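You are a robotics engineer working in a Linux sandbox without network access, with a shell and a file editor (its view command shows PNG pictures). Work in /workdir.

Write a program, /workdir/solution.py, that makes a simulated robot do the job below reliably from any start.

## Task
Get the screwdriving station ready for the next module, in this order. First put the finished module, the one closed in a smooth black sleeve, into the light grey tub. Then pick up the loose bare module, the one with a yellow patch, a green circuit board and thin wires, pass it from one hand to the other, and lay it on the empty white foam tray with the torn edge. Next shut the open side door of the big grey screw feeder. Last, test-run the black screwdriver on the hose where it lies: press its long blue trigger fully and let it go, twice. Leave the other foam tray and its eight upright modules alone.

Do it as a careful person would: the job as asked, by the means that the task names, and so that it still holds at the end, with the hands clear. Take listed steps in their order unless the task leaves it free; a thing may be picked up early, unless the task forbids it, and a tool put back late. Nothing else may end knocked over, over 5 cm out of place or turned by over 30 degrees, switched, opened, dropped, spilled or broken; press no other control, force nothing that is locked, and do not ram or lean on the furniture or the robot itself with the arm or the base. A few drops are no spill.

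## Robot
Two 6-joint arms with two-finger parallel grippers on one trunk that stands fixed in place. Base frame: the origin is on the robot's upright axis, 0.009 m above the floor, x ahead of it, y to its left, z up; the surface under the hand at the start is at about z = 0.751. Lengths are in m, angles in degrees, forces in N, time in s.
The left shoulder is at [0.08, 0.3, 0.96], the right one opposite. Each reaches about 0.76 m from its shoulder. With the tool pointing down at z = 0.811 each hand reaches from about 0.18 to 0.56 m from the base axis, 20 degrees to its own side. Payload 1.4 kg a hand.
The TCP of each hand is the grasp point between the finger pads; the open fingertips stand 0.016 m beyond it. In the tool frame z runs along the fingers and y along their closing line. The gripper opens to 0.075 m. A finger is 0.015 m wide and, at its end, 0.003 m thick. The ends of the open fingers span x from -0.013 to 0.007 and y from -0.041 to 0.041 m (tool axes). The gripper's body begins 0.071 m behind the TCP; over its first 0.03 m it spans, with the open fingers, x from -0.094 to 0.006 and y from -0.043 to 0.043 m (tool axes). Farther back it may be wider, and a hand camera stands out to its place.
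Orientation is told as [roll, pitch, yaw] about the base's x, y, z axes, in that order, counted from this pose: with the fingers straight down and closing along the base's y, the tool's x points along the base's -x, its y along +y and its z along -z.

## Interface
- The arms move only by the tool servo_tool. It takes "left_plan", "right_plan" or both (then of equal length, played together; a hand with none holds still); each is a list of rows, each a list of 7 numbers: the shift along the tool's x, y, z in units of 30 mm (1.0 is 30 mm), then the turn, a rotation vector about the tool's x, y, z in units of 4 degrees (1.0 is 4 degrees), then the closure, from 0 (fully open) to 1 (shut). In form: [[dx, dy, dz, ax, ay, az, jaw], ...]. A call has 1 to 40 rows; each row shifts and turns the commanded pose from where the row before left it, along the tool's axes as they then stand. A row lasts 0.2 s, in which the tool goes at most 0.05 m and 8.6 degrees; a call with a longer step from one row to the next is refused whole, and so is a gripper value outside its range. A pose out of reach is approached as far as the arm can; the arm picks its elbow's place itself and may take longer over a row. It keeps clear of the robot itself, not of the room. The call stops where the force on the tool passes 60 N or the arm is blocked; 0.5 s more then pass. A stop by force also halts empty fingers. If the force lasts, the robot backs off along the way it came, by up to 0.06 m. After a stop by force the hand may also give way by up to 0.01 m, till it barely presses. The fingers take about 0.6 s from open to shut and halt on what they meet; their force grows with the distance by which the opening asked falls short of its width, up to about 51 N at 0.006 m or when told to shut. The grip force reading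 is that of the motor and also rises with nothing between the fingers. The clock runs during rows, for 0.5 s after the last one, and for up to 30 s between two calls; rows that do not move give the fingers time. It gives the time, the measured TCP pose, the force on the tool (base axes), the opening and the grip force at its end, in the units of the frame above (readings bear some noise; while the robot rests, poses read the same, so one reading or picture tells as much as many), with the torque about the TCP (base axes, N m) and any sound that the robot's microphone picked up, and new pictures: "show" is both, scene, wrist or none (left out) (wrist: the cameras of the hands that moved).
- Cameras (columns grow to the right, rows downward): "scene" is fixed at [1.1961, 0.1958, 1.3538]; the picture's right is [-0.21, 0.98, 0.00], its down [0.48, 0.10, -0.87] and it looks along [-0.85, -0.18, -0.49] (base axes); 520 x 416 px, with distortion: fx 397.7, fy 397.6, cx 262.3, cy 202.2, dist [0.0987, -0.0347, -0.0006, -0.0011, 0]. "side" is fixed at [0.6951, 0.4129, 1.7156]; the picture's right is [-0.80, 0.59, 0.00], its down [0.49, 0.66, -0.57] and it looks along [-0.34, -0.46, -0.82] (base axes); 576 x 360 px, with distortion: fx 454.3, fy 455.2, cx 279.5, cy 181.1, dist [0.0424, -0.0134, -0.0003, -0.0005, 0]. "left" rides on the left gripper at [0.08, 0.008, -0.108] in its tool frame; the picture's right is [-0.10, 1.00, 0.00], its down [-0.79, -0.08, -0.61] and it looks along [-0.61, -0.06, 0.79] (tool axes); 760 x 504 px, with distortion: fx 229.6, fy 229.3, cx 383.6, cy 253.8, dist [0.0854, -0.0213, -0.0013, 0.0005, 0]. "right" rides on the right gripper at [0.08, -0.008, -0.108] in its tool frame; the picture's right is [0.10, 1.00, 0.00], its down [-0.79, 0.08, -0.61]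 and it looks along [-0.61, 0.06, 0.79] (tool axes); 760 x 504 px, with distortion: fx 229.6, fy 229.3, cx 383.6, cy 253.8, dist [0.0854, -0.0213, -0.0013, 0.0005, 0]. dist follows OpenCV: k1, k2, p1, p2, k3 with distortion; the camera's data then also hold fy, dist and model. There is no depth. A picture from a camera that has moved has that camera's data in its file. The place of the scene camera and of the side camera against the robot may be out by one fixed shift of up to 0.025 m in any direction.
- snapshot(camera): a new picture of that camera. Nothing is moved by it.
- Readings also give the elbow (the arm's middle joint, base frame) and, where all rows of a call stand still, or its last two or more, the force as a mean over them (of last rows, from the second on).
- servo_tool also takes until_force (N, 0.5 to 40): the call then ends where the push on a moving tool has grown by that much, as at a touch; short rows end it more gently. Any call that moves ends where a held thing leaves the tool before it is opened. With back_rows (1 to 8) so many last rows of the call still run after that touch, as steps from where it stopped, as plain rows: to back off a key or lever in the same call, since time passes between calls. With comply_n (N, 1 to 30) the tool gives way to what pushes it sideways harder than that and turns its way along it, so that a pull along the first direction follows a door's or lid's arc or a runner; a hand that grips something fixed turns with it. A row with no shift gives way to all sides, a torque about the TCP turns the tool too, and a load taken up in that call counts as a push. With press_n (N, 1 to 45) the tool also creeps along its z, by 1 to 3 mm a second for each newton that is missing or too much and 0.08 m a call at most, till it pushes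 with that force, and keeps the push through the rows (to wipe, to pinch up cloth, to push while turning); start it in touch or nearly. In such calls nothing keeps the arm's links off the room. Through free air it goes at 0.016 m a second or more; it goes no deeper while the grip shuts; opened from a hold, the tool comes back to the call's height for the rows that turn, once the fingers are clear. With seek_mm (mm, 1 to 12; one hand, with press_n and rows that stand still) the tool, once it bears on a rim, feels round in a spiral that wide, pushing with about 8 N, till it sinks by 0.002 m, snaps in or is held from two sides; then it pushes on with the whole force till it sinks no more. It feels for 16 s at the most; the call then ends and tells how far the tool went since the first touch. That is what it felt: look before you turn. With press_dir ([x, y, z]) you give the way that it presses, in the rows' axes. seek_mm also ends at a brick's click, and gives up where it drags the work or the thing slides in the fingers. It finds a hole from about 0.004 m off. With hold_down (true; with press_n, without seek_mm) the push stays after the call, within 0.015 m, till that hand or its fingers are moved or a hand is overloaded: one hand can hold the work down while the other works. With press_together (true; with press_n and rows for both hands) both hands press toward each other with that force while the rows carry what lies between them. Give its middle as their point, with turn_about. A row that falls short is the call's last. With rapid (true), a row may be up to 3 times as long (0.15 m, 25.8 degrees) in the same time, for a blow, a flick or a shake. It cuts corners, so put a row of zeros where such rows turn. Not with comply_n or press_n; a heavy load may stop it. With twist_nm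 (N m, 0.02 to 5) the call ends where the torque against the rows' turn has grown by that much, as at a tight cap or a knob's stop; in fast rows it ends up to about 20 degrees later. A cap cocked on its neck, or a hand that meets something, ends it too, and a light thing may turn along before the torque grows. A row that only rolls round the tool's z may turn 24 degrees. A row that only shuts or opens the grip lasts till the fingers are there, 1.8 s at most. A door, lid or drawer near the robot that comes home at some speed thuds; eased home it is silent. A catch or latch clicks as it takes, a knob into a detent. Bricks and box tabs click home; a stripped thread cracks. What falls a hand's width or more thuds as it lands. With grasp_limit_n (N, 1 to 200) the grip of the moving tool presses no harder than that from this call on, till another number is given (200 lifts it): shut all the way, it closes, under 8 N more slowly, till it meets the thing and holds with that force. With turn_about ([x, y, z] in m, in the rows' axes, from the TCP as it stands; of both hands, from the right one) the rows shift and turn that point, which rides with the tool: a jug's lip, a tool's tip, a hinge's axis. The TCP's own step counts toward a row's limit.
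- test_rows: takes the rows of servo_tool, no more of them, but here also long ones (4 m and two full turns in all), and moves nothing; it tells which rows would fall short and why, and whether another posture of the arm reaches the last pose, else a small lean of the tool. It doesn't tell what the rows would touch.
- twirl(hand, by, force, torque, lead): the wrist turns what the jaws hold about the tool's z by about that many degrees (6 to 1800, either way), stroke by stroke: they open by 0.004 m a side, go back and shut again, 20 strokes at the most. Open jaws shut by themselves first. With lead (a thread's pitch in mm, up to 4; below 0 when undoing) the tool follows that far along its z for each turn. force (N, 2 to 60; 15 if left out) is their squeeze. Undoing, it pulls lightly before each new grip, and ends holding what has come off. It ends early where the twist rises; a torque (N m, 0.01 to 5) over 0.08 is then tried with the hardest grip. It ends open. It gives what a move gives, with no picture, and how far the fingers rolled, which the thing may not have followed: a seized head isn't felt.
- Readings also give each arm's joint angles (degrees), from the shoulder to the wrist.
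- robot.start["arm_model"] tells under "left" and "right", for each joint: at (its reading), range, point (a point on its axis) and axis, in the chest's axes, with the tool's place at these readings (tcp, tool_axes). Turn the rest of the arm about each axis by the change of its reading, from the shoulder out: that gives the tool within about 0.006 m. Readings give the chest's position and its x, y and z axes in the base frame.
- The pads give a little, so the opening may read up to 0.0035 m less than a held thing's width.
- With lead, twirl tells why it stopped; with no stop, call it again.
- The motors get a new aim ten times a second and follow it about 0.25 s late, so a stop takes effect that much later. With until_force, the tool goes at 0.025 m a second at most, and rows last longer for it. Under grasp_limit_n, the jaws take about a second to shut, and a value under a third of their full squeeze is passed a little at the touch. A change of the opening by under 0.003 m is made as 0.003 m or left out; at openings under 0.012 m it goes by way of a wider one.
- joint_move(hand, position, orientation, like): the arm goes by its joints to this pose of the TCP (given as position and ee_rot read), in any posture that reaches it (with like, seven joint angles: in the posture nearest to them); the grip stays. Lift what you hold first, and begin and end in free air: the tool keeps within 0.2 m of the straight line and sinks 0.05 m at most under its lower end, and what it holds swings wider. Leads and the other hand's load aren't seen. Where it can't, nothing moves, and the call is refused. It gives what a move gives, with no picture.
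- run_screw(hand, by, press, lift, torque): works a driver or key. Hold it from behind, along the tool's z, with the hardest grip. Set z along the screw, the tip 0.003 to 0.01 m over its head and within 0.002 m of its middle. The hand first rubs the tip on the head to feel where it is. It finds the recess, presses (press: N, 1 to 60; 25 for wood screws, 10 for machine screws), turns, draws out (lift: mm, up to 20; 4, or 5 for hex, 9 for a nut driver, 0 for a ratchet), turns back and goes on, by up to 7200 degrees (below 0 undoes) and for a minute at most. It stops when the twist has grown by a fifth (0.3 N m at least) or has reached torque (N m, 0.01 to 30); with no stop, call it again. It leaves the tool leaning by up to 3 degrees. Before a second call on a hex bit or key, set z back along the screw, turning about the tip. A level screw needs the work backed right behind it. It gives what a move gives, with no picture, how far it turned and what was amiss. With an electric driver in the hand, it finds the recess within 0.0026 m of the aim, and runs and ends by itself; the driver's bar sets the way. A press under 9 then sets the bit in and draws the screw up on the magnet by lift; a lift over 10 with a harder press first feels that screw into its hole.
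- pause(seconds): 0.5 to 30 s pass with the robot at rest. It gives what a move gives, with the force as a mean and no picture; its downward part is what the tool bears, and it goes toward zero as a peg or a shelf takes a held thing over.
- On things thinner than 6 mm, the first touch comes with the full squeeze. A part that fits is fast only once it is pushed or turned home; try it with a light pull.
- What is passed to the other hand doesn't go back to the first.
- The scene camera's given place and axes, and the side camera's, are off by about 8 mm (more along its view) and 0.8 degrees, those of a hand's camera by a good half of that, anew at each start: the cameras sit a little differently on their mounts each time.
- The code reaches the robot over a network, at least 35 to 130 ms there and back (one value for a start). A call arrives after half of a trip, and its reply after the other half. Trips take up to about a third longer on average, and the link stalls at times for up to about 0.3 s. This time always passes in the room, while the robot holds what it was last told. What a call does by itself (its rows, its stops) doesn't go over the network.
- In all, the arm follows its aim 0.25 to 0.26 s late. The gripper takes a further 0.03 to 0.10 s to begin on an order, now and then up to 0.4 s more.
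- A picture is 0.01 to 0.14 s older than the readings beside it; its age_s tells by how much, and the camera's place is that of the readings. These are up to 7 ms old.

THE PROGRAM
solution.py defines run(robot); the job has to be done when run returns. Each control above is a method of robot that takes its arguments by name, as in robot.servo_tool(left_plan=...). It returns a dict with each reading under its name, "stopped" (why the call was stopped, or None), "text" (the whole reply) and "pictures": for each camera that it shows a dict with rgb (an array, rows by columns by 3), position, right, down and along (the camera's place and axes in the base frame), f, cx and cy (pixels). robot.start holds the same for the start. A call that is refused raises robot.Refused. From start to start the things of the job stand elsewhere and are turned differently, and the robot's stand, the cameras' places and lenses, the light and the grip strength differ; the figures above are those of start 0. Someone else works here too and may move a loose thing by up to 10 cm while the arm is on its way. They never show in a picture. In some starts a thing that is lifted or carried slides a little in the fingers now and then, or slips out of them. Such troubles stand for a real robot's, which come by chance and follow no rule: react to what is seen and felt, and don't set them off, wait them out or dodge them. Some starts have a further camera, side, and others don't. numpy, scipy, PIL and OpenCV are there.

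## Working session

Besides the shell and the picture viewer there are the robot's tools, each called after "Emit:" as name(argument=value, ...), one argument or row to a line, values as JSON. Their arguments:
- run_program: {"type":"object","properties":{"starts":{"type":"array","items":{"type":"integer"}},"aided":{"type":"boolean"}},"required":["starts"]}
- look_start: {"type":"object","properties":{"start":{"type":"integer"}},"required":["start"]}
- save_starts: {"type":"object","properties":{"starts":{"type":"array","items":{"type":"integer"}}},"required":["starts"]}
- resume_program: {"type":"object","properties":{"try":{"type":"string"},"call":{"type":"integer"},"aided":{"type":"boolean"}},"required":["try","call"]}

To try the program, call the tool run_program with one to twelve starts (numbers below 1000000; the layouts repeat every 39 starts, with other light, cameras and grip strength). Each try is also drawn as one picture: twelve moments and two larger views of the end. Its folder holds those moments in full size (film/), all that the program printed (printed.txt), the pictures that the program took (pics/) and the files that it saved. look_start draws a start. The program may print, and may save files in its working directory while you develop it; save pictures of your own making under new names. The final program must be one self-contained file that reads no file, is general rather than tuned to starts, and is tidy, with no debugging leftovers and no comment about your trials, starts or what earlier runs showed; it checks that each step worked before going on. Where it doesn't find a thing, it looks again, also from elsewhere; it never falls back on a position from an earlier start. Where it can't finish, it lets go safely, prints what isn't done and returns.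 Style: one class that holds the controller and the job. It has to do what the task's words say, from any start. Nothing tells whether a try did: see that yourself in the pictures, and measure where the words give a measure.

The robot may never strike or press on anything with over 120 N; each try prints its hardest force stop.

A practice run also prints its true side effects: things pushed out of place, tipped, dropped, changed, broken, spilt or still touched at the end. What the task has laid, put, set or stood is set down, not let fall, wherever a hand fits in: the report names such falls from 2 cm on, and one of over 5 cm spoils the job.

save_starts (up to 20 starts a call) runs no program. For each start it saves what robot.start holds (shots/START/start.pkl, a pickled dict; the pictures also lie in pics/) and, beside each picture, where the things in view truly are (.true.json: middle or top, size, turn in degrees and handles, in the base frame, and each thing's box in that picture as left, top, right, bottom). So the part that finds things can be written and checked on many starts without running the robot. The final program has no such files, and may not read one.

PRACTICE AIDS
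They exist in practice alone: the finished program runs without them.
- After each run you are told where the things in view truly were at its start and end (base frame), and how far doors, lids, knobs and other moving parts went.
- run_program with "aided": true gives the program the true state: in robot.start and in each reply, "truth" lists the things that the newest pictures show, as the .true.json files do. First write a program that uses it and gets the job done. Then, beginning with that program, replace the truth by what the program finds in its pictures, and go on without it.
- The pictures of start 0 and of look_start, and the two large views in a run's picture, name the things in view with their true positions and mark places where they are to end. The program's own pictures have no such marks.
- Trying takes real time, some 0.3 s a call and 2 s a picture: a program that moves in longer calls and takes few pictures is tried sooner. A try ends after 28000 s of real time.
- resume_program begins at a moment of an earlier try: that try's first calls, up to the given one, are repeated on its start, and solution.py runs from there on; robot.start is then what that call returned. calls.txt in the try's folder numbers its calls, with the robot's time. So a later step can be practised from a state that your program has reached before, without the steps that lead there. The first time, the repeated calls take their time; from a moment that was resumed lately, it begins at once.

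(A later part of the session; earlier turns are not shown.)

```bash
cd /workdir && sed -n 1574,1811p solution.py
```

```text
        self.check_load(receiver)

    def press(self, hand, way, clicks, surplus, most):
        """Presses ever harder with the fingertips, up to the most force, until there have been
        more clicks than the given number; then harder by a surplus factor, and eases off.

        The soft joints press by lagging behind their aims. Far out, a firm push takes more lag
        than the robot will hold, so there its last part is one quick row in and one back.
        """
        arm, joints, tool = self.arms[hand], self.joints(hand), self.tool(hand)
        levers, forces = self.leverage(hand, joints), np.arange(0, most, 0.25)
        # A stretched arm draws inward as it gives, which a slant outward makes up for.
        slant = np.interp(norm(levers @ way / JOINT_STIFFNESS @ levers), (0.005, 0.011), (0, 0.11))
        push = way + slant * turn(2, bearing(tool[:3, 3] - arm.base))[:, 0]
        bent = self.tool(hand, joints + np.outer(forces, levers @ push / JOINT_STIFFNESS))
        aims, step, enough = bent @ inverse(tool) @ arm.sent, 0, forces[-1]
        while True:
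            if self.clicks > clicks:
                enough = min(enough, round(surplus * forces[step] + 5))
            gone, asked = (norm((pose - tool)[:3, 3]) for pose in (self.tool(hand), bent[step]))
            if forces[step] >= enough or gone > 0.012 + 0.08 * asked:
                break
            steady = rows_between(self.read_pose(hand), aims) < np.interp(forces, *LONGEST_LAG)
            onward = sum(steady & (forces <= min(forces[step] + 3, enough))) - 1
            if onward <= step:
                hardest = aims[(rows_between(aims[step], aims) < 3) & (forces <= enough)][-1]
                self.send(hand, [hardest, hardest, aims[step]], rapid=True)
                break
            step = onward
            if not self.send(hand, [aims[step]] * 3):
                break
        if not self.reading["stopped"]:
            self.send(hand, aims[np.linspace(step, 0, 6, dtype=int)])

    def back_off(self):
        """After a setback: frees both hands and notes a load that is gone."""
        for hand, arm in self.arms.items():
            if self.clearance(hand, self.joints(hand))[0] < 0.015:
                tool = self.tool(hand)
                escapes = np.array([raised(drawn_back(tool, back), up) for back, up in
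                                    ((0, 0.04), (0.03, 0.03), (0.05, 0))])
                cost, best = self.cheapest(np.zeros(3), [(hand, escapes)], least=-0.005,
                                           parked=False)
                if cost < np.inf:
                    self.slide(hand, escapes[best])
            if arm.load and not self.is_holding(hand):
                self.unload(hand)

    # ---------------------------------------------------------------- the job

    def carrier(self):
        return next((hand for hand, arm in self.arms.items() if arm.load), None)

    def survey(self):
        if not self.views:
            self.calibrate()
        self.map_clutter()
        self.locate("screwdriver", closely=False)
        self.locate("feeder", closely=False)
        self.solids["door"] = [block(*DOOR_SWEEP, self.things["feeder"] @ HINGE)]
        for name in ("tray", "tub", "bare module", "sleeved module"):
            self.locate(name, closely=name in FLOORS)
        self.map_clutter()
        return True

    def stow_sleeved_module(self):
        name = "sleeved module"
        if not self.carrier():
            self.locate(name)
            if self.is_in_holder(name):
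                return True
            plan = self.plan_transfer(name, SIDE, self.plan_delivery)
            if not plan and self.things[name][2, 2] < 0.5:
                plan = self.plan_shift(name, SIDE)
            if not plan:
                tub = self.things["tub"][:3, 3]
                nearer = min(SIDE, key=lambda hand: norm(self.arms[hand].base - tub))
                self.nudge_toward(name, nearer)
                return False
            self.pick(*plan)
        self.deliver(self.carrier())
        return False

    def pass_bare_module(self):
        name = "bare module"
        if not self.carrier():
            self.locate(name)
            if not self.receiver:
                self.take_to_give()
            elif self.is_in_holder(name):
                return True
            else:
                plan = (self.plan_transfer(name, [self.receiver], self.plan_delivery)
                        or self.plan_shift(name, [self.receiver]))
                require(plan, f"the {self.receiver} hand can't get at the {name}")
                self.pick(*plan)
        hand = self.carrier()
        if hand and not self.receiver:
            if self.arms[hand].load.width < 0.01:
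                self.hand_over(hand)
            else:
                self.lay_aside(hand, hand)
        if self.receiver:
            self.deliver(self.receiver)
        return False

    def shut_door(self):
        """Pushes the door along its arc with the shut fingertips until its catch clicks."""
        angle = self.see_door()
        if (self.door_clicked and angle < 0.2) or (self.door_pushes > 1 and angle < 0.06):
            return True
        require(self.door_pushes < 4, "the door doesn't stay shut")
        hinge = self.things["feeder"] @ HINGE
        heading, tilt, roll, radius, height, lead = combinations(
            np.radians(np.arange(-130, -19, 10)), np.radians([30, 45, 60, 75, 90]),
            np.radians([-90, -45, 0, 45, 90]), [0.075, 0.095, 0.11], [0.19, 0.25],
            [0.25, 0.45, 0.7])
        axes = hinge[:3, :3] @ aim(heading, tilt, roll)

        def on_arc(angles):
            tips = hinge @ frame(axes=turn(2, -angles)) @ frame(np.c_[-radius, 0 * radius, height])
            return frame(tips[:, :3, 3], axes) @ frame(-APEX)

        starts, ajar = max(angle, 0) + lead, self.solids["door"]
        costs = (1 + axes[:, :, 2] @ hinge[:3, 1] + 15 * abs(radius - 0.095) + abs(lead - 0.45)
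                 + 0.1 * abs(roll))
        choices = []
        for hand in SIDE:
            joints, reached = self.solve(hand, on_arc(starts))
            self.solids["door"] = ajar
            reached[reached] = self.clearance(hand, joints[reached], 0, parked=True) > 0.012
            self.solids["door"] = [block(*box, hinge) for box in DOOR_BOXES]
            stops = [(hand, on_arc(share * starts)) for share in (-0.04, 0.3, 0.6, 1)]
            choices.append((*self.cheapest(np.where(reached, costs, np.inf), stops, 0,
                                           ("door", "feeder")), hand))
        self.solids["door"] = ajar
        cost, best, hand = min(choices)
        require(cost < np.inf, "no hand can get at the door")
        swing = [*np.linspace(starts[best], 0.1, 14), 0.07, 0.04, 0.01, -0.02, -0.05]
        arc = np.array([on_arc(np.full(len(starts), angle))[best] for angle in swing])
        self.set_fingers(hand, 0, 10)
        self.travel(hand, arc[0])
        clicks, path = self.clicks, self.solve(hand, arc)[0]
        for stretch in np.split(path, range(14, len(path))):
            if not self.follow(hand, stretch, 0.04) or self.clicks > clicks:
                break
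        else:
            self.press(hand, -hinge[:3, 1], clicks, 1, 14 + 8 * self.door_pushes)
        self.door_pushes += 1
        self.door_clicked |= self.clicks > clicks
        self.solids["door"] = [block(*box, hinge) for box in DOOR_BOXES]
        self.follow(hand, path[12::-1], 0.1)
        self.arms[hand].opening = FULL_OPENING
        return False

    def test_screwdriver(self):
        """Presses the trigger down with the shut fingertips, past its click, and lets it go.
        The hand stands as upright as it can, with its camera looking along the trigger."""
        self.locate("screwdriver")
        heading, tilt, roll = combinations(HEADINGS, np.radians(np.arange(0, 61, 2)),
                                           np.radians([0, -90, 90]))
        driver, axes, choices = self.things["screwdriver"], aim(heading, tilt, roll), []
        spot = moved(driver, TRIGGER_END + np.outer(np.minimum(tilt, 0.6), (0.004, 0.004, 0)))
        lowest = TIP_MIDDLE + np.clip(-0.03 * axes[:, 2], -TIP_HALF, TIP_HALF)
        tools = frame(spot, axes) @ frame(-lowest)
        for hand, arm in self.arms.items():
            sight = (raised(tools, 0.04) @ arm.mount)[:, :3, 3] - spot
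            swivel = self.solve(hand, tools)[0][:, 4] - np.pi / 2
            costs = 6 * tilt + 2 * abs(swivel) + 2 * abs(sight @ driver[:3, 1] / sight[:, 2])
            stops = [(hand, raised(tools, height)) for height in (-0.004, 0.04)]
            choices.append((*self.cheapest(costs, stops, 0, ["screwdriver"]), hand))
        cost, best, hand = min(choices)
        require(cost < np.inf, "no hand can get at the trigger")
        self.arms[hand].opening = 0.04
        self.travel(hand, raised(tools[best], 0.04))
        tool = self.confirm(hand, "screwdriver") @ tools[best]
        self.set_fingers(hand, 0, 10)
        while self.test_runs < 2:
            self.slide(hand, raised(tool, 0.01), 0.04)
            require(self.settle(hand, raised(tool, 0.01), 0.002) < 0.009,
                    "the fingers didn't get over the trigger")
            clicks = self.clicks
            self.slide(hand, raised(tool, -0.002), 0.02)
            self.press(hand, -UP, clicks, 1.3, HARDEST_PUSH)
            self.test_runs += self.clicks > clicks
            self.slide(hand, raised(tool, 0.04), 0.04)
            self.get_in_step(hand)
            require(self.clicks > clicks, "the trigger didn't click")
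        return True

    def attempt(self, action):
        """Runs an action and gives its result. A setback is noted and gives None."""
        try:
            return action()
        except (RuntimeError, self.robot.Refused) as setback:
            print(f"Setback: {setback}.")
            self.setbacks.append(str(setback))
            return None

    def persist(self, step):
        """Repeats a step until it finds its work done, or until the same setback keeps coming."""
        self.setbacks = []
        for _ in range(16):
            done = self.attempt(step)
            if done:
                return True
            if done is None:
                self.attempt(self.back_off)
                if self.setbacks.count(self.setbacks[-1]) > 4:
                    break
        return False

    def empty_hands(self):
        if self.carrier():
            self.lay_aside(self.carrier())
        return True

    def finish(self):
        """Sets down what a hand still holds and takes both hands clear."""
        self.attempt(self.back_off)
        self.persist(self.empty_hands)
        for hand in (*SIDE, *SIDE):
            self.attempt(lambda: self.park(hand))

    def work(self):
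        steps = [(self.survey, "find the things of the job"),
                 (self.stow_sleeved_module, "put the sleeved module into the tub"),
                 (self.pass_bare_module, "pass the bare module over and lay it on the tray"),
                 (self.shut_door, "shut the feeder's door"),
                 (self.test_screwdriver, "test-run the screwdriver twice")]
        while steps and self.persist(steps[0][0]):
            steps.pop(0)
        self.finish()
        print("Not done: " + "; ".join(task for _, task in steps) if steps else "The job is done.")


def run(robot):
    Station(robot).work()
```

```bash
cd /workdir && grep -l "press_n" runs/*/solution.py dev/*.py 2>/dev/null; grep -n "press_n" dev/*.py | cut -c1-220 | head -20; grep -n "LONGEST_LAG\|HARDEST_PUSH\|TRIGGER_END\|JOINT_STIFFNESS" solution.py | head; ls dev
```

```text
runs/015_start10/solution.py
runs/015_start35/solution.py
runs/018_start10/solution.py
24:JOINT_STIFFNESS = np.array([80, 80, 80, 10, 10, 10])
25:HARDEST_PUSH = 45
34:LONGEST_LAG = (23, 31), (4.7, 4.3)
280:TRIGGER_END = (0.026, 0, 0.044)
1586:        slant = np.interp(norm(levers @ way / JOINT_STIFFNESS @ levers), (0.005, 0.011), (0, 0.11))
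1588:        bent = self.tool(hand, joints + np.outer(forces, levers @ push / JOINT_STIFFNESS))
1596:            steady = rows_between(self.read_pose(hand), aims) < np.interp(forces, *LONGEST_LAG)
1736:        spot = moved(driver, TRIGGER_END + np.outer(np.minimum(tilt, 0.6), (0.004, 0.004, 0)))
1757:            self.press(hand, -UP, clicks, 1.3, HARDEST_PUSH)
004_start0.pkl
004_start10.pkl
004_start20.pkl
004_start8.pkl
a.py
all.txt
an1.py
an2.py
an3.py
an4.py
an5.py
bak
base.py
blk.py
cam.py
d2.py
d3.py
dset.py
dv.py
e.py
e1.py
e2.py
e3.py
ed.py
ev.py
fac.py
fake.py
fdr.py
fev.pkl
fev.py
final.py
flip.py
fset.pkl
fset.py
harness.py
hev.py
hset.pkl
hset.py
inh.py
inhv.py
lag.py
late.py
lev.py
lg.py
m1.py
m2.py
mar.py
marv.py
mer.py
mk.sh
off.py
offall.sh
p1_head.py
p2_arm.py
p3_cal.py
p4_see.py
p5_job.py
pcb.py
prs.py
reg.py
rep.py
rev.py
rl.py
slam0.py
sol.py
stl.py
t.py
t1.py
t1774.py
t1894.py
t2.py
t320.py
t406.py
t510.py
t84.py
tips.py
tq.py
trg.py
x1.py
x2.py
x3.py
x4.py
x5.py
x6.py
x7.py
```

Emit:
run_program(
  starts=[204225,744363,410717,395100,162103,265388,504189,869616],
)

```text
start 204225: the program ran to its end; ended at 312 s after 159 calls; force stops 0; side effects: none; picture: runs/044_start204225/film.png
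truly, at the start (base frame, m): sleeved module middle [0.42, -0.07, 0.777], turned -55.0 degrees; pass tub middle [0.445, 0.313, 0.787], turned -68.0 degrees; electronics module middle [0.262, 0.078, 0.778], turned -165.0 degrees; torn foam tray middle [0.745, 0.139, 0.776], turned 91.0 degrees; separator door middle [0.7, -0.145, 0.983], turned to 36.9 degrees (shut 0.0, open 110.0); screwdriver trigger middle [0.523, -0.224, 0.811], turned to -0.0 degrees (shut 0.0, open 3.0); screwdriver direction switch middle [0.477, -0.264, 0.809], slid to -0.004 (shut -0.004, open 0.004); auto-feed screwdriver middle [0.559, -0.169, 0.791], turned -135.0 degrees; clear screw tube middle [0.584, -0.214, 0.832]; screwdriver hose bundle middle [0.591, -0.331, 0.776]; tape strip middle [0.583, 0.162, 0.769], turned -85.0 degrees; round sticker middle [0.623, 0.23, 0.769], turned -15.0 degrees; feeder power switch middle [0.675, -0.325, 1.084], turned to 24.0 degrees (shut -24.0, open 24.0); vibration dial middle [0.695, -0.252, 1.077], turned to 0.0 degrees (shut -110.0, open 110.0); screw feeder middle [0.804, -0.288, 0.919], turned -168.0 degrees; counter reset button middle [0.741, -0.306, 1.071], slid to -0.0 (shut 0.0, open 0.002)
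truly, at the end (base frame, m): sleeved module middle [0.448, 0.314, 0.781], turned 20.0 degrees; pass tub middle [0.445, 0.313, 0.787], turned -68.0 degrees; electronics module middle [0.747, 0.143, 0.79], turned -21.0 degrees; torn foam tray middle [0.745, 0.139, 0.776], turned 91.0 degrees; separator door middle [0.697, -0.184, 0.983], turned to -0.0 degrees (shut 0.0, open 110.0); screwdriver trigger middle [0.523, -0.224, 0.811], turned to -0.0 degrees (shut 0.0, open 3.0); screwdriver direction switch middle [0.477, -0.264, 0.809], slid to -0.004 (shut -0.004, open 0.004)
truly, parts that move: separator door turns from 0 (shut) to 110 (open) degrees: 36.9 at the start, -0 to 36.9 on the way, -0 at the end; screwdriver trigger turns from 0 (shut) to 3 (open) degrees: -0 at the start, -0 to 3.4 on the way, -0 at the end; screwdriver direction switch slides from -4 (shut) to 4 (open) mm: -4 at the start, -4 to -4 on the way, -4 at the end; feeder power switch turns from -24 (shut) to 24 (open) degrees: 24 at the start, 24 to 24 on the way, 24 at the end; vibration dial turns from -110 (shut) to 110 (open) degrees: 0 at the start, 0 to 0 on the way, -0 at the end; counter reset button slides from 0 (shut) to 2 (open) mm: -0 at the start, -0 to -0 on the way, -0 at the end; manual feed button slides from 0 (shut) to 2 (open) mm: -0 at the start, -0 to -0 on the way, -0 at the end; change bit button slides from 0 (shut) to 2 (open) mm: -0 at the start, -0 to -0 on the way, -0 at the end
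The job is done.

start 744363: the program ran to its end; ended at 300 s after 156 calls; force stops 0; side effects: none; picture: runs/044_start744363/film.png
truly, at the start (base frame, m): sleeved module middle [0.353, -0.14, 0.774], turned -60.0 degrees; pass tub middle [0.498, 0.175, 0.784], turned 14.0 degrees; electronics module middle [0.257, 0.082, 0.775], turned 125.0 degrees; torn foam tray middle [0.669, 0.0, 0.773], turned 36.0 degrees; separator door middle [0.628, -0.237, 0.98], turned to 40.0 degrees (shut 0.0, open 110.0); screwdriver trigger middle [0.442, -0.303, 0.808], turned to -0.0 degrees (shut 0.0, open 3.0); screwdriver direction switch middle [0.392, -0.339, 0.806], slid to -0.004 (shut -0.004, open 0.004); auto-feed screwdriver middle [0.483, -0.252, 0.788], turned -140.0 degrees; clear screw tube middle [0.503, -0.298, 0.829]; round sticker middle [0.584, 0.14, 0.766], turned -20.0 degrees; screwdriver hose bundle middle [0.544, -0.422, 0.773]; tape strip middle [0.537, 0.076, 0.766], turned -91.0 degrees; feeder power switch middle [0.584, -0.418, 1.081], turned to 24.0 degrees (shut -24.0, open 24.0); vibration dial middle [0.61, -0.347, 1.074], turned to 0.0 degrees (shut -110.0, open 110.0); module holder middle [0.516, 0.648, 0.78], turned -87.0 degrees; screw feeder middle [0.715, -0.393, 0.916], turned -174.0 degrees
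truly, at the end (base frame, m): sleeved module middle [0.498, 0.175, 0.778], turned -69.0 degrees; pass tub middle [0.498, 0.175, 0.784], turned 14.0 degrees; electronics module middle [0.67, 0.016, 0.789], turned 12.0 degrees; torn foam tray middle [0.67, 0.0, 0.773], turned 36.0 degrees; separator door middle [0.618, -0.28, 0.98], turned to -0.0 degrees (shut 0.0, open 110.0); screwdriver trigger middle [0.442, -0.303, 0.808], turned to -0.0 degrees (shut 0.0, open 3.0); screwdriver direction switch middle [0.393, -0.339, 0.806], slid to -0.004 (shut -0.004, open 0.004); clear screw tube middle [0.503, -0.298, 0.829]; auto-feed screwdriver middle [0.483, -0.252, 0.788], turned -140.0 degrees; feeder power switch middle [0.584, -0.418, 1.081], turned to 24.0 degrees (shut -24.0, open 24.0); screwdriver hose bundle middle [0.544, -0.422, 0.773]; module holder middle [0.516, 0.648, 0.78], turned -87.0 degrees; vibration dial middle [0.61, -0.347, 1.074], turned to -0.0 degrees (shut -110.0, open 110.0)
truly, parts that move: separator door turns from 0 (shut) to 110 (open) degrees: 40 at the start, -0 to 40 on the way, -0 at the end; screwdriver trigger turns from 0 (shut) to 3 (open) degrees: -0 at the start, -0 to 3.4 on the way, -0 at the end; screwdriver direction switch slides from -4 (shut) to 4 (open) mm: -4 at the start, -4 to -4 on the way, -4 at the end; feeder power switch turns from -24 (shut) to 24 (open) degrees: 24 at the start, 24 to 24 on the way, 24 at the end; vibration dial turns from -110 (shut) to 110 (open) degrees: 0 at the start, 0 to 0 on the way, -0 at the end; manual feed button slides from 0 (shut) to 2 (open) mm: -0 at the start, -0 to -0 on the way, -0 at the end; counter reset button slides from 0 (shut) to 2 (open) mm: -0 at the start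, -0 to -0 on the way, -0 at the end; change bit button slides from 0 (shut) to 2 (open) mm: -0 at the start, -0 to -0 on the way, -0 at the end
The job is done.

start 410717: the program ran to its end; ended at 264 s after 135 calls; force stops 0; side effects: none; picture: runs/044_start410717/film.png
truly, at the start (base frame, m): sleeved module middle [0.347, -0.113, 0.775], turned -58.0 degrees; pass tub middle [0.381, 0.233, 0.783], turned 33.0 degrees; electronics module middle [0.448, 0.013, 0.775], turned -167.0 degrees; torn foam tray middle [0.684, 0.06, 0.773], turned 73.0 degrees; separator door middle [0.627, -0.195, 0.98], turned to 43.7 degrees (shut 0.0, open 110.0); screwdriver trigger middle [0.443, -0.272, 0.809], turned to -0.0 degrees (shut 0.0, open 3.0); screwdriver direction switch middle [0.395, -0.31, 0.806], slid to -0.004 (shut -0.004, open 0.004); auto-feed screwdriver middle [0.482, -0.219, 0.788], turned -138.0 degrees; clear screw tube middle [0.504, -0.265, 0.829]; round sticker middle [0.565, 0.176, 0.767], turned -18.0 degrees; tape strip middle [0.521, 0.11, 0.767], turned -88.0 degrees; screwdriver hose bundle middle [0.53, -0.381, 0.774]; feeder power switch middle [0.59, -0.381, 1.081], turned to 24.0 degrees (shut -24.0, open 24.0); vibration dial middle [0.613, -0.309, 1.075], turned to 0.0 degrees (shut -110.0, open 110.0); screw feeder middle [0.72, -0.35, 0.916], turned -171.0 degrees; counter reset button middle [0.657, -0.365, 1.068], slid to -0.0 (shut 0.0, open 0.002)
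truly, at the end (base frame, m): sleeved module middle [0.381, 0.231, 0.779], turned -49.0 degrees; pass tub middle [0.381, 0.233, 0.783], turned 33.0 degrees; electronics module middle [0.689, 0.062, 0.788], turned -39.0 degrees; torn foam tray middle [0.684, 0.06, 0.773], turned 73.0 degrees; separator door middle [0.618, -0.241, 0.98], turned to 0.0 degrees (shut 0.0, open 110.0); screwdriver trigger middle [0.443, -0.272, 0.809], turned to -0.0 degrees (shut 0.0, open 3.0); screwdriver direction switch middle [0.395, -0.31, 0.806], slid to -0.004 (shut -0.004, open 0.004); clear screw tube middle [0.504, -0.265, 0.829]; screwdriver hose bundle middle [0.53, -0.381, 0.774]; module holder middle [0.474, 0.681, 0.783], turned -85.0 degrees; auto-feed screwdriver middle [0.482, -0.219, 0.788], turned -138.0 degrees; feeder power switch middle [0.59, -0.381, 1.081], turned to 24.0 degrees (shut -24.0, open 24.0); vibration dial middle [0.613, -0.309, 1.075], turned to -0.0 degrees (shut -110.0, open 110.0)
truly, parts that move: separator door turns from 0 (shut) to 110 (open) degrees: 43.7 at the start, 0 to 43.7 on the way, 0 at the end; screwdriver trigger turns from 0 (shut) to 3 (open) degrees: -0 at the start, -0 to 3.4 on the way, -0 at the end; screwdriver direction switch slides from -4 (shut) to 4 (open) mm: -4 at the start, -4 to -4 on the way, -4 at the end; feeder power switch turns from -24 (shut) to 24 (open) degrees: 24 at the start, 24 to 24 on the way, 24 at the end; vibration dial turns from -110 (shut) to 110 (open) degrees: 0 at the start, 0 to 0 on the way, -0 at the end; counter reset button slides from 0 (shut) to 2 (open) mm: -0 at the start, -0 to -0 on the way, -0 at the end; manual feed button slides from 0 (shut) to 2 (open) mm: -0 at the start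, -0 to -0 on the way, -0 at the end; change bit button slides from 0 (shut) to 2 (open) mm: -0 at the start, -0 to -0 on the way, -0 at the end
The job is done.

start 395100: the program ran to its end; ended at 303 s after 142 calls; force stops 0; side effects: none; picture: runs/044_start395100/film.png
truly, at the start (base frame, m): sleeved module middle [0.348, -0.153, 0.76], turned -64.0 degrees; pass tub middle [0.464, -0.019, 0.768], turned 79.0 degrees; electronics module middle [0.262, -0.036, 0.761], turned -94.0 degrees; torn foam tray middle [0.628, -0.009, 0.759], turned -76.0 degrees; separator door middle [0.612, -0.271, 0.966], turned to 35.9 degrees (shut 0.0, open 110.0); screwdriver trigger middle [0.426, -0.32, 0.794], turned to -0.0 degrees (shut 0.0, open 3.0); auto-feed screwdriver middle [0.47, -0.272, 0.774], turned -144.0 degrees; clear screw tube middle [0.487, -0.32, 0.815]; screwdriver hose bundle middle [0.499, -0.435, 0.759]; round sticker middle [0.595, 0.112, 0.752], turned -24.0 degrees; tape strip middle [0.545, 0.051, 0.752], turned -94.0 degrees; vibration dial middle [0.59, -0.375, 1.06], turned to 0.0 degrees (shut -110.0, open 110.0); feeder power switch middle [0.56, -0.444, 1.067], turned to 24.0 degrees (shut -24.0, open 24.0); module holder middle [0.56, 0.624, 0.767], turned -91.0 degrees; counter reset button middle [0.628, -0.435, 1.053], slid to -0.0 (shut 0.0, open 0.002); screw feeder middle [0.693, -0.428, 0.902], turned -177.0 degrees
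truly, at the end (base frame, m): sleeved module middle [0.467, -0.022, 0.764], turned -20.0 degrees; pass tub middle [0.464, -0.019, 0.768], turned 79.0 degrees; electronics module middle [0.641, -0.003, 0.775], turned -32.0 degrees; torn foam tray middle [0.628, -0.009, 0.759], turned -76.0 degrees; separator door middle [0.603, -0.308, 0.966], turned to -0.0 degrees (shut 0.0, open 110.0); screwdriver trigger middle [0.425, -0.32, 0.794], turned to -0.0 degrees (shut 0.0, open 3.0); screwdriver direction switch middle [0.374, -0.353, 0.792], slid to -0.004 (shut -0.004, open 0.004); clear screw tube middle [0.487, -0.32, 0.815]; screwdriver hose bundle middle [0.499, -0.435, 0.759]; auto-feed screwdriver middle [0.47, -0.272, 0.774], turned -144.0 degrees; feeder power switch middle [0.56, -0.444, 1.067], turned to 24.0 degrees (shut -24.0, open 24.0); vibration dial middle [0.59, -0.375, 1.06], turned to -0.0 degrees (shut -110.0, open 110.0); counter reset button middle [0.628, -0.435, 1.053], slid to -0.0 (shut 0.0, open 0.002)
truly, parts that move: separator door turns from 0 (shut) to 110 (open) degrees: 35.9 at the start, -0 to 35.9 on the way, -0 at the end; screwdriver trigger turns from 0 (shut) to 3 (open) degrees: -0 at the start, -0 to 3.4 on the way, -0 at the end; vibration dial turns from -110 (shut) to 110 (open) degrees: 0 at the start, 0 to 0 on the way, -0 at the end; feeder power switch turns from -24 (shut) to 24 (open) degrees: 24 at the start, 24 to 24 on the way, 24 at the end; counter reset button slides from 0 (shut) to 2 (open) mm: -0 at the start, -0 to -0 on the way, -0 at the end; manual feed button slides from 0 (shut) to 2 (open) mm: -0 at the start, -0 to -0 on the way, -0 at the end; screwdriver direction switch slides from -4 (shut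) to 4 (open) mm: -4 at the start, -4 to -4 on the way, -4 at the end; change bit button slides from 0 (shut) to 2 (open) mm: -0 at the start, -0 to -0 on the way, -0 at the end
The job is done.

start 162103: the program ran to its end; ended at 346 s after 178 calls; force stops 0; side effects: none; picture: runs/044_start162103/film.png
truly, at the start (base frame, m): sleeved module middle [0.357, 0.093, 0.762], turned -62.0 degrees; pass tub middle [0.474, 0.246, 0.769], turned 66.0 degrees; electronics module middle [0.365, 0.322, 0.762], turned 71.0 degrees; torn foam tray middle [0.761, 0.174, 0.76], turned 125.0 degrees; separator door middle [0.629, -0.008, 0.967], turned to 42.2 degrees (shut 0.0, open 110.0); screwdriver trigger middle [0.441, -0.071, 0.796], turned to -0.0 degrees (shut 0.0, open 3.0); screwdriver hose bundle middle [0.518, -0.194, 0.76]; tape strip middle [0.545, 0.305, 0.753], turned -92.0 degrees; screwdriver direction switch middle [0.39, -0.106, 0.793], slid to -0.004 (shut -0.004, open 0.004); round sticker middle [0.593, 0.368, 0.753], turned -22.0 degrees; clear screw tube middle [0.502, -0.068, 0.816]; auto-feed screwdriver middle [0.483, -0.021, 0.775], turned -142.0 degrees; feeder power switch middle [0.58, -0.189, 1.068], turned to 24.0 degrees (shut -24.0, open 24.0); screw feeder middle [0.712, -0.167, 0.903], turned -175.0 degrees; counter reset button middle [0.648, -0.178, 1.055], slid to -0.0 (shut 0.0, open 0.002); vibration dial middle [0.608, -0.119, 1.061], turned to 0.0 degrees (shut -110.0, open 110.0)
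truly, at the end (base frame, m): sleeved module middle [0.47, 0.247, 0.765], turned -29.0 degrees; pass tub middle [0.474, 0.246, 0.769], turned 66.0 degrees; electronics module middle [0.764, 0.175, 0.776], turned -19.0 degrees; torn foam tray middle [0.761, 0.174, 0.76], turned 125.0 degrees; separator door middle [0.618, -0.052, 0.967], turned to -0.0 degrees (shut 0.0, open 110.0); screwdriver trigger middle [0.441, -0.071, 0.796], turned to -0.0 degrees (shut 0.0, open 3.0); tape strip middle [0.545, 0.305, 0.753], turned -92.0 degrees; screwdriver direction switch middle [0.39, -0.106, 0.793], slid to -0.004 (shut -0.004, open 0.004)
truly, parts that move: separator door turns from 0 (shut) to 110 (open) degrees: 42.2 at the start, -0 to 42.2 on the way, -0 at the end; screwdriver trigger turns from 0 (shut) to 3 (open) degrees: -0 at the start, -0 to 3.4 on the way, -0 at the end; screwdriver direction switch slides from -4 (shut) to 4 (open) mm: -4 at the start, -4 to -4 on the way, -4 at the end; feeder power switch turns from -24 (shut) to 24 (open) degrees: 24 at the start, 24 to 24 on the way, 24 at the end; counter reset button slides from 0 (shut) to 2 (open) mm: -0 at the start, -0 to -0 on the way, -0 at the end; vibration dial turns from -110 (shut) to 110 (open) degrees: 0 at the start, 0 to 0 on the way, -0 at the end; manual feed button slides from 0 (shut) to 2 (open) mm: -0 at the start, -0 to -0 on the way, -0 at the end; change bit button slides from 0 (shut) to 2 (open) mm: -0 at the start, -0 to -0 on the way, -0 at the end
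The job is done.

start 265388: the program ran to its end; ended at 348 s after 170 calls; force stops 0; side effects: none; picture: runs/044_start265388/film.png
truly, at the start (base frame, m): sleeved module middle [0.437, -0.132, 0.776], turned -55.0 degrees; pass tub middle [0.623, 0.204, 0.785], turned -66.0 degrees; electronics module middle [0.29, 0.077, 0.776], turned 166.0 degrees; torn foam tray middle [0.71, 0.012, 0.774], turned -80.0 degrees; separator door middle [0.716, -0.21, 0.981], turned to 33.9 degrees (shut 0.0, open 110.0); screwdriver trigger middle [0.54, -0.286, 0.81], turned to -0.0 degrees (shut 0.0, open 3.0); screwdriver direction switch middle [0.494, -0.327, 0.807], slid to -0.004 (shut -0.004, open 0.004); auto-feed screwdriver middle [0.576, -0.231, 0.789], turned -135.0 degrees; clear screw tube middle [0.6, -0.276, 0.83]; screwdriver hose bundle middle [0.606, -0.385, 0.775]; tape strip middle [0.6, 0.099, 0.768], turned -85.0 degrees; feeder power switch middle [0.692, -0.387, 1.082], turned to 24.0 degrees (shut -24.0, open 24.0); vibration dial middle [0.711, -0.314, 1.076], turned to 0.0 degrees (shut -110.0, open 110.0); module holder middle [0.525, 0.668, 0.782], turned -82.0 degrees; screw feeder middle [0.821, -0.35, 0.917], turned -168.0 degrees; counter reset button middle [0.758, -0.368, 1.069], slid to -0.0 (shut 0.0, open 0.002)
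truly, at the end (base frame, m): sleeved module middle [0.625, 0.204, 0.78], turned 24.0 degrees; pass tub middle [0.625, 0.208, 0.785], turned -64.0 degrees; electronics module middle [0.711, 0.017, 0.79], turned -25.0 degrees; torn foam tray middle [0.71, 0.012, 0.774], turned -80.0 degrees; separator door middle [0.714, -0.247, 0.981], turned to -0.0 degrees (shut 0.0, open 110.0); screwdriver trigger middle [0.54, -0.286, 0.81], turned to -0.0 degrees (shut 0.0, open 3.0); screwdriver direction switch middle [0.494, -0.327, 0.807], slid to -0.004 (shut -0.004, open 0.004); module holder middle [0.525, 0.668, 0.782], turned -82.0 degrees
truly, parts that move: separator door turns from 0 (shut) to 110 (open) degrees: 33.9 at the start, -0 to 33.9 on the way, -0 at the end; screwdriver trigger turns from 0 (shut) to 3 (open) degrees: -0 at the start, -0 to 3.4 on the way, -0 at the end; screwdriver direction switch slides from -4 (shut) to 4 (open) mm: -4 at the start, -4 to -4 on the way, -4 at the end; feeder power switch turns from -24 (shut) to 24 (open) degrees: 24 at the start, 24 to 24 on the way, 24 at the end; vibration dial turns from -110 (shut) to 110 (open) degrees: 0 at the start, 0 to 0 on the way, -0 at the end; counter reset button slides from 0 (shut) to 2 (open) mm: -0 at the start, -0 to -0 on the way, -0 at the end; manual feed button slides from 0 (shut) to 2 (open) mm: -0 at the start, -0 to -0 on the way, -0 at the end; change bit button slides from 0 (shut) to 2 (open) mm: -0 at the start, -0 to -0 on the way, -0 at the end
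The job is done.

start 504189: the program ran to its end; ended at 286 s after 151 calls; force stops 0; side effects: none; picture: runs/044_start504189/film.png
truly, at the start (base frame, m): sleeved module middle [0.384, -0.076, 0.776], turned -57.0 degrees; pass tub middle [0.53, 0.167, 0.785], turned -109.0 degrees; electronics module middle [0.367, 0.063, 0.777], turned 153.0 degrees; torn foam tray middle [0.658, 0.001, 0.775], turned -90.0 degrees; separator door middle [0.664, -0.157, 0.982], turned to 40.0 degrees (shut 0.0, open 110.0); screwdriver trigger middle [0.482, -0.233, 0.811], turned to -0.0 degrees (shut 0.0, open 3.0); screwdriver direction switch middle [0.435, -0.272, 0.808], slid to -0.004 (shut -0.004, open 0.004); clear screw tube middle [0.543, -0.225, 0.831]; auto-feed screwdriver middle [0.52, -0.18, 0.79], turned -137.0 degrees; screwdriver hose bundle middle [0.566, -0.337, 0.775]; round sticker middle [0.598, 0.217, 0.768], turned -17.0 degrees; feeder power switch middle [0.63, -0.34, 1.083], turned to 24.0 degrees (shut -24.0, open 24.0); vibration dial middle [0.652, -0.268, 1.076], turned to 0.0 degrees (shut -110.0, open 110.0); screw feeder middle [0.76, -0.307, 0.918], turned -170.0 degrees; counter reset button middle [0.697, -0.323, 1.07], slid to -0.0 (shut 0.0, open 0.002); manual feed button middle [0.775, -0.177, 0.826], slid to -0.0 (shut 0.0, open 0.002)
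truly, at the end (base frame, m): sleeved module middle [0.529, 0.168, 0.78], turned -19.0 degrees; pass tub middle [0.53, 0.167, 0.785], turned -109.0 degrees; electronics module middle [0.667, 0.015, 0.791], turned 26.0 degrees; torn foam tray middle [0.658, 0.001, 0.775], turned -90.0 degrees; separator door middle [0.657, -0.2, 0.982], turned to -0.0 degrees (shut 0.0, open 110.0); screwdriver trigger middle [0.482, -0.233, 0.811], turned to -0.0 degrees (shut 0.0, open 3.0); screwdriver direction switch middle [0.435, -0.272, 0.808], slid to -0.004 (shut -0.004, open 0.004); module holder middle [0.5, 0.721, 0.784], turned -84.0 degrees; screwdriver hose bundle middle [0.566, -0.337, 0.775]; clear screw tube middle [0.543, -0.225, 0.831]; auto-feed screwdriver middle [0.52, -0.18, 0.79], turned -137.0 degrees
truly, parts that move: separator door turns from 0 (shut) to 110 (open) degrees: 40 at the start, -0 to 40 on the way, -0 at the end; screwdriver trigger turns from 0 (shut) to 3 (open) degrees: -0 at the start, -0 to 3.4 on the way, -0 at the end; screwdriver direction switch slides from -4 (shut) to 4 (open) mm: -4 at the start, -4 to -4 on the way, -4 at the end; feeder power switch turns from -24 (shut) to 24 (open) degrees: 24 at the start, 24 to 24 on the way, 24 at the end; vibration dial turns from -110 (shut) to 110 (open) degrees: 0 at the start, 0 to 0 on the way, -0 at the end; counter reset button slides from 0 (shut) to 2 (open) mm: -0 at the start, -0 to -0 on the way, -0 at the end; manual feed button slides from 0 (shut) to 2 (open) mm: -0 at the start, -0 to -0 on the way, -0 at the end; change bit button slides from 0 (shut) to 2 (open) mm: -0 at the start, -0 to -0 on the way, -0 at the end
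The job is done.

start 869616: the program ran to its end; ended at 287 s after 136 calls; force stops 0; side effects: none; picture: runs/044_start869616/film.png
truly, at the start (base frame, m): sleeved module middle [0.346, -0.124, 0.766], turned -64.0 degrees; pass tub middle [0.436, 0.123, 0.774], turned 171.0 degrees; electronics module middle [0.396, -0.042, 0.766], turned 170.0 degrees; torn foam tray middle [0.673, -0.006, 0.765], turned -111.0 degrees; separator door middle [0.614, -0.238, 0.972], turned to 40.0 degrees (shut 0.0, open 110.0); screwdriver trigger middle [0.424, -0.292, 0.8], turned to -0.0 degrees (shut 0.0, open 3.0); screwdriver direction switch middle [0.373, -0.325, 0.797], slid to -0.004 (shut -0.004, open 0.004); auto-feed screwdriver middle [0.469, -0.244, 0.779], turned -144.0 degrees; clear screw tube middle [0.486, -0.291, 0.82]; screwdriver hose bundle middle [0.494, -0.402, 0.765]; round sticker middle [0.593, 0.141, 0.758], turned -24.0 degrees; tape strip middle [0.543, 0.08, 0.758], turned -94.0 degrees; feeder power switch middle [0.559, -0.415, 1.072], turned to 24.0 degrees (shut -24.0, open 24.0); vibration dial middle [0.59, -0.346, 1.066], turned to 0.0 degrees (shut -110.0, open 110.0); screw feeder middle [0.692, -0.399, 0.908], turned -177.0 degrees; counter reset button middle [0.628, -0.406, 1.059], slid to -0.0 (shut 0.0, open 0.002)
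truly, at the end (base frame, m): sleeved module middle [0.435, 0.125, 0.77], turned -100.0 degrees; pass tub middle [0.436, 0.123, 0.774], turned 171.0 degrees; electronics module middle [0.683, 0.003, 0.78], turned 31.0 degrees; torn foam tray middle [0.673, -0.006, 0.765], turned -111.0 degrees; separator door middle [0.602, -0.28, 0.972], turned to 0.0 degrees (shut 0.0, open 110.0); screwdriver trigger middle [0.424, -0.292, 0.8], turned to -0.0 degrees (shut 0.0, open 3.0); screwdriver direction switch middle [0.373, -0.325, 0.797], slid to -0.004 (shut -0.004, open 0.004); screwdriver hose bundle middle [0.494, -0.402, 0.765]; feeder power switch middle [0.559, -0.415, 1.072], turned to 24.0 degrees (shut -24.0, open 24.0); clear screw tube middle [0.486, -0.291, 0.821]; auto-feed screwdriver middle [0.469, -0.244, 0.779], turned -144.0 degrees; vibration dial middle [0.59, -0.346, 1.066], turned to -0.0 degrees (shut -110.0, open 110.0); counter reset button middle [0.628, -0.406, 1.059], slid to -0.0 (shut 0.0, open 0.002); module holder middle [0.556, 0.653, 0.772], turned -91.0 degrees
truly, parts that move: separator door turns from 0 (shut) to 110 (open) degrees: 40 at the start, 0 to 40 on the way, 0 at the end; screwdriver trigger turns from 0 (shut) to 3 (open) degrees: -0 at the start, -0 to 3.4 on the way, -0 at the end; screwdriver direction switch slides from -4 (shut) to 4 (open) mm: -4 at the start, -4 to -4 on the way, -4 at the end; feeder power switch turns from -24 (shut) to 24 (open) degrees: 24 at the start, 24 to 24 on the way, 24 at the end; vibration dial turns from -110 (shut) to 110 (open) degrees: 0 at the start, 0 to 0 on the way, -0 at the end; counter reset button slides from 0 (shut) to 2 (open) mm: -0 at the start, -0 to -0 on the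 way, -0 at the end; manual feed button slides from 0 (shut) to 2 (open) mm: -0 at the start, -0 to -0 on the way, -0 at the end; change bit button slides from 0 (shut) to 2 (open) mm: -0 at the start, -0 to -0 on the way, -0 at the end
The job is done.
```

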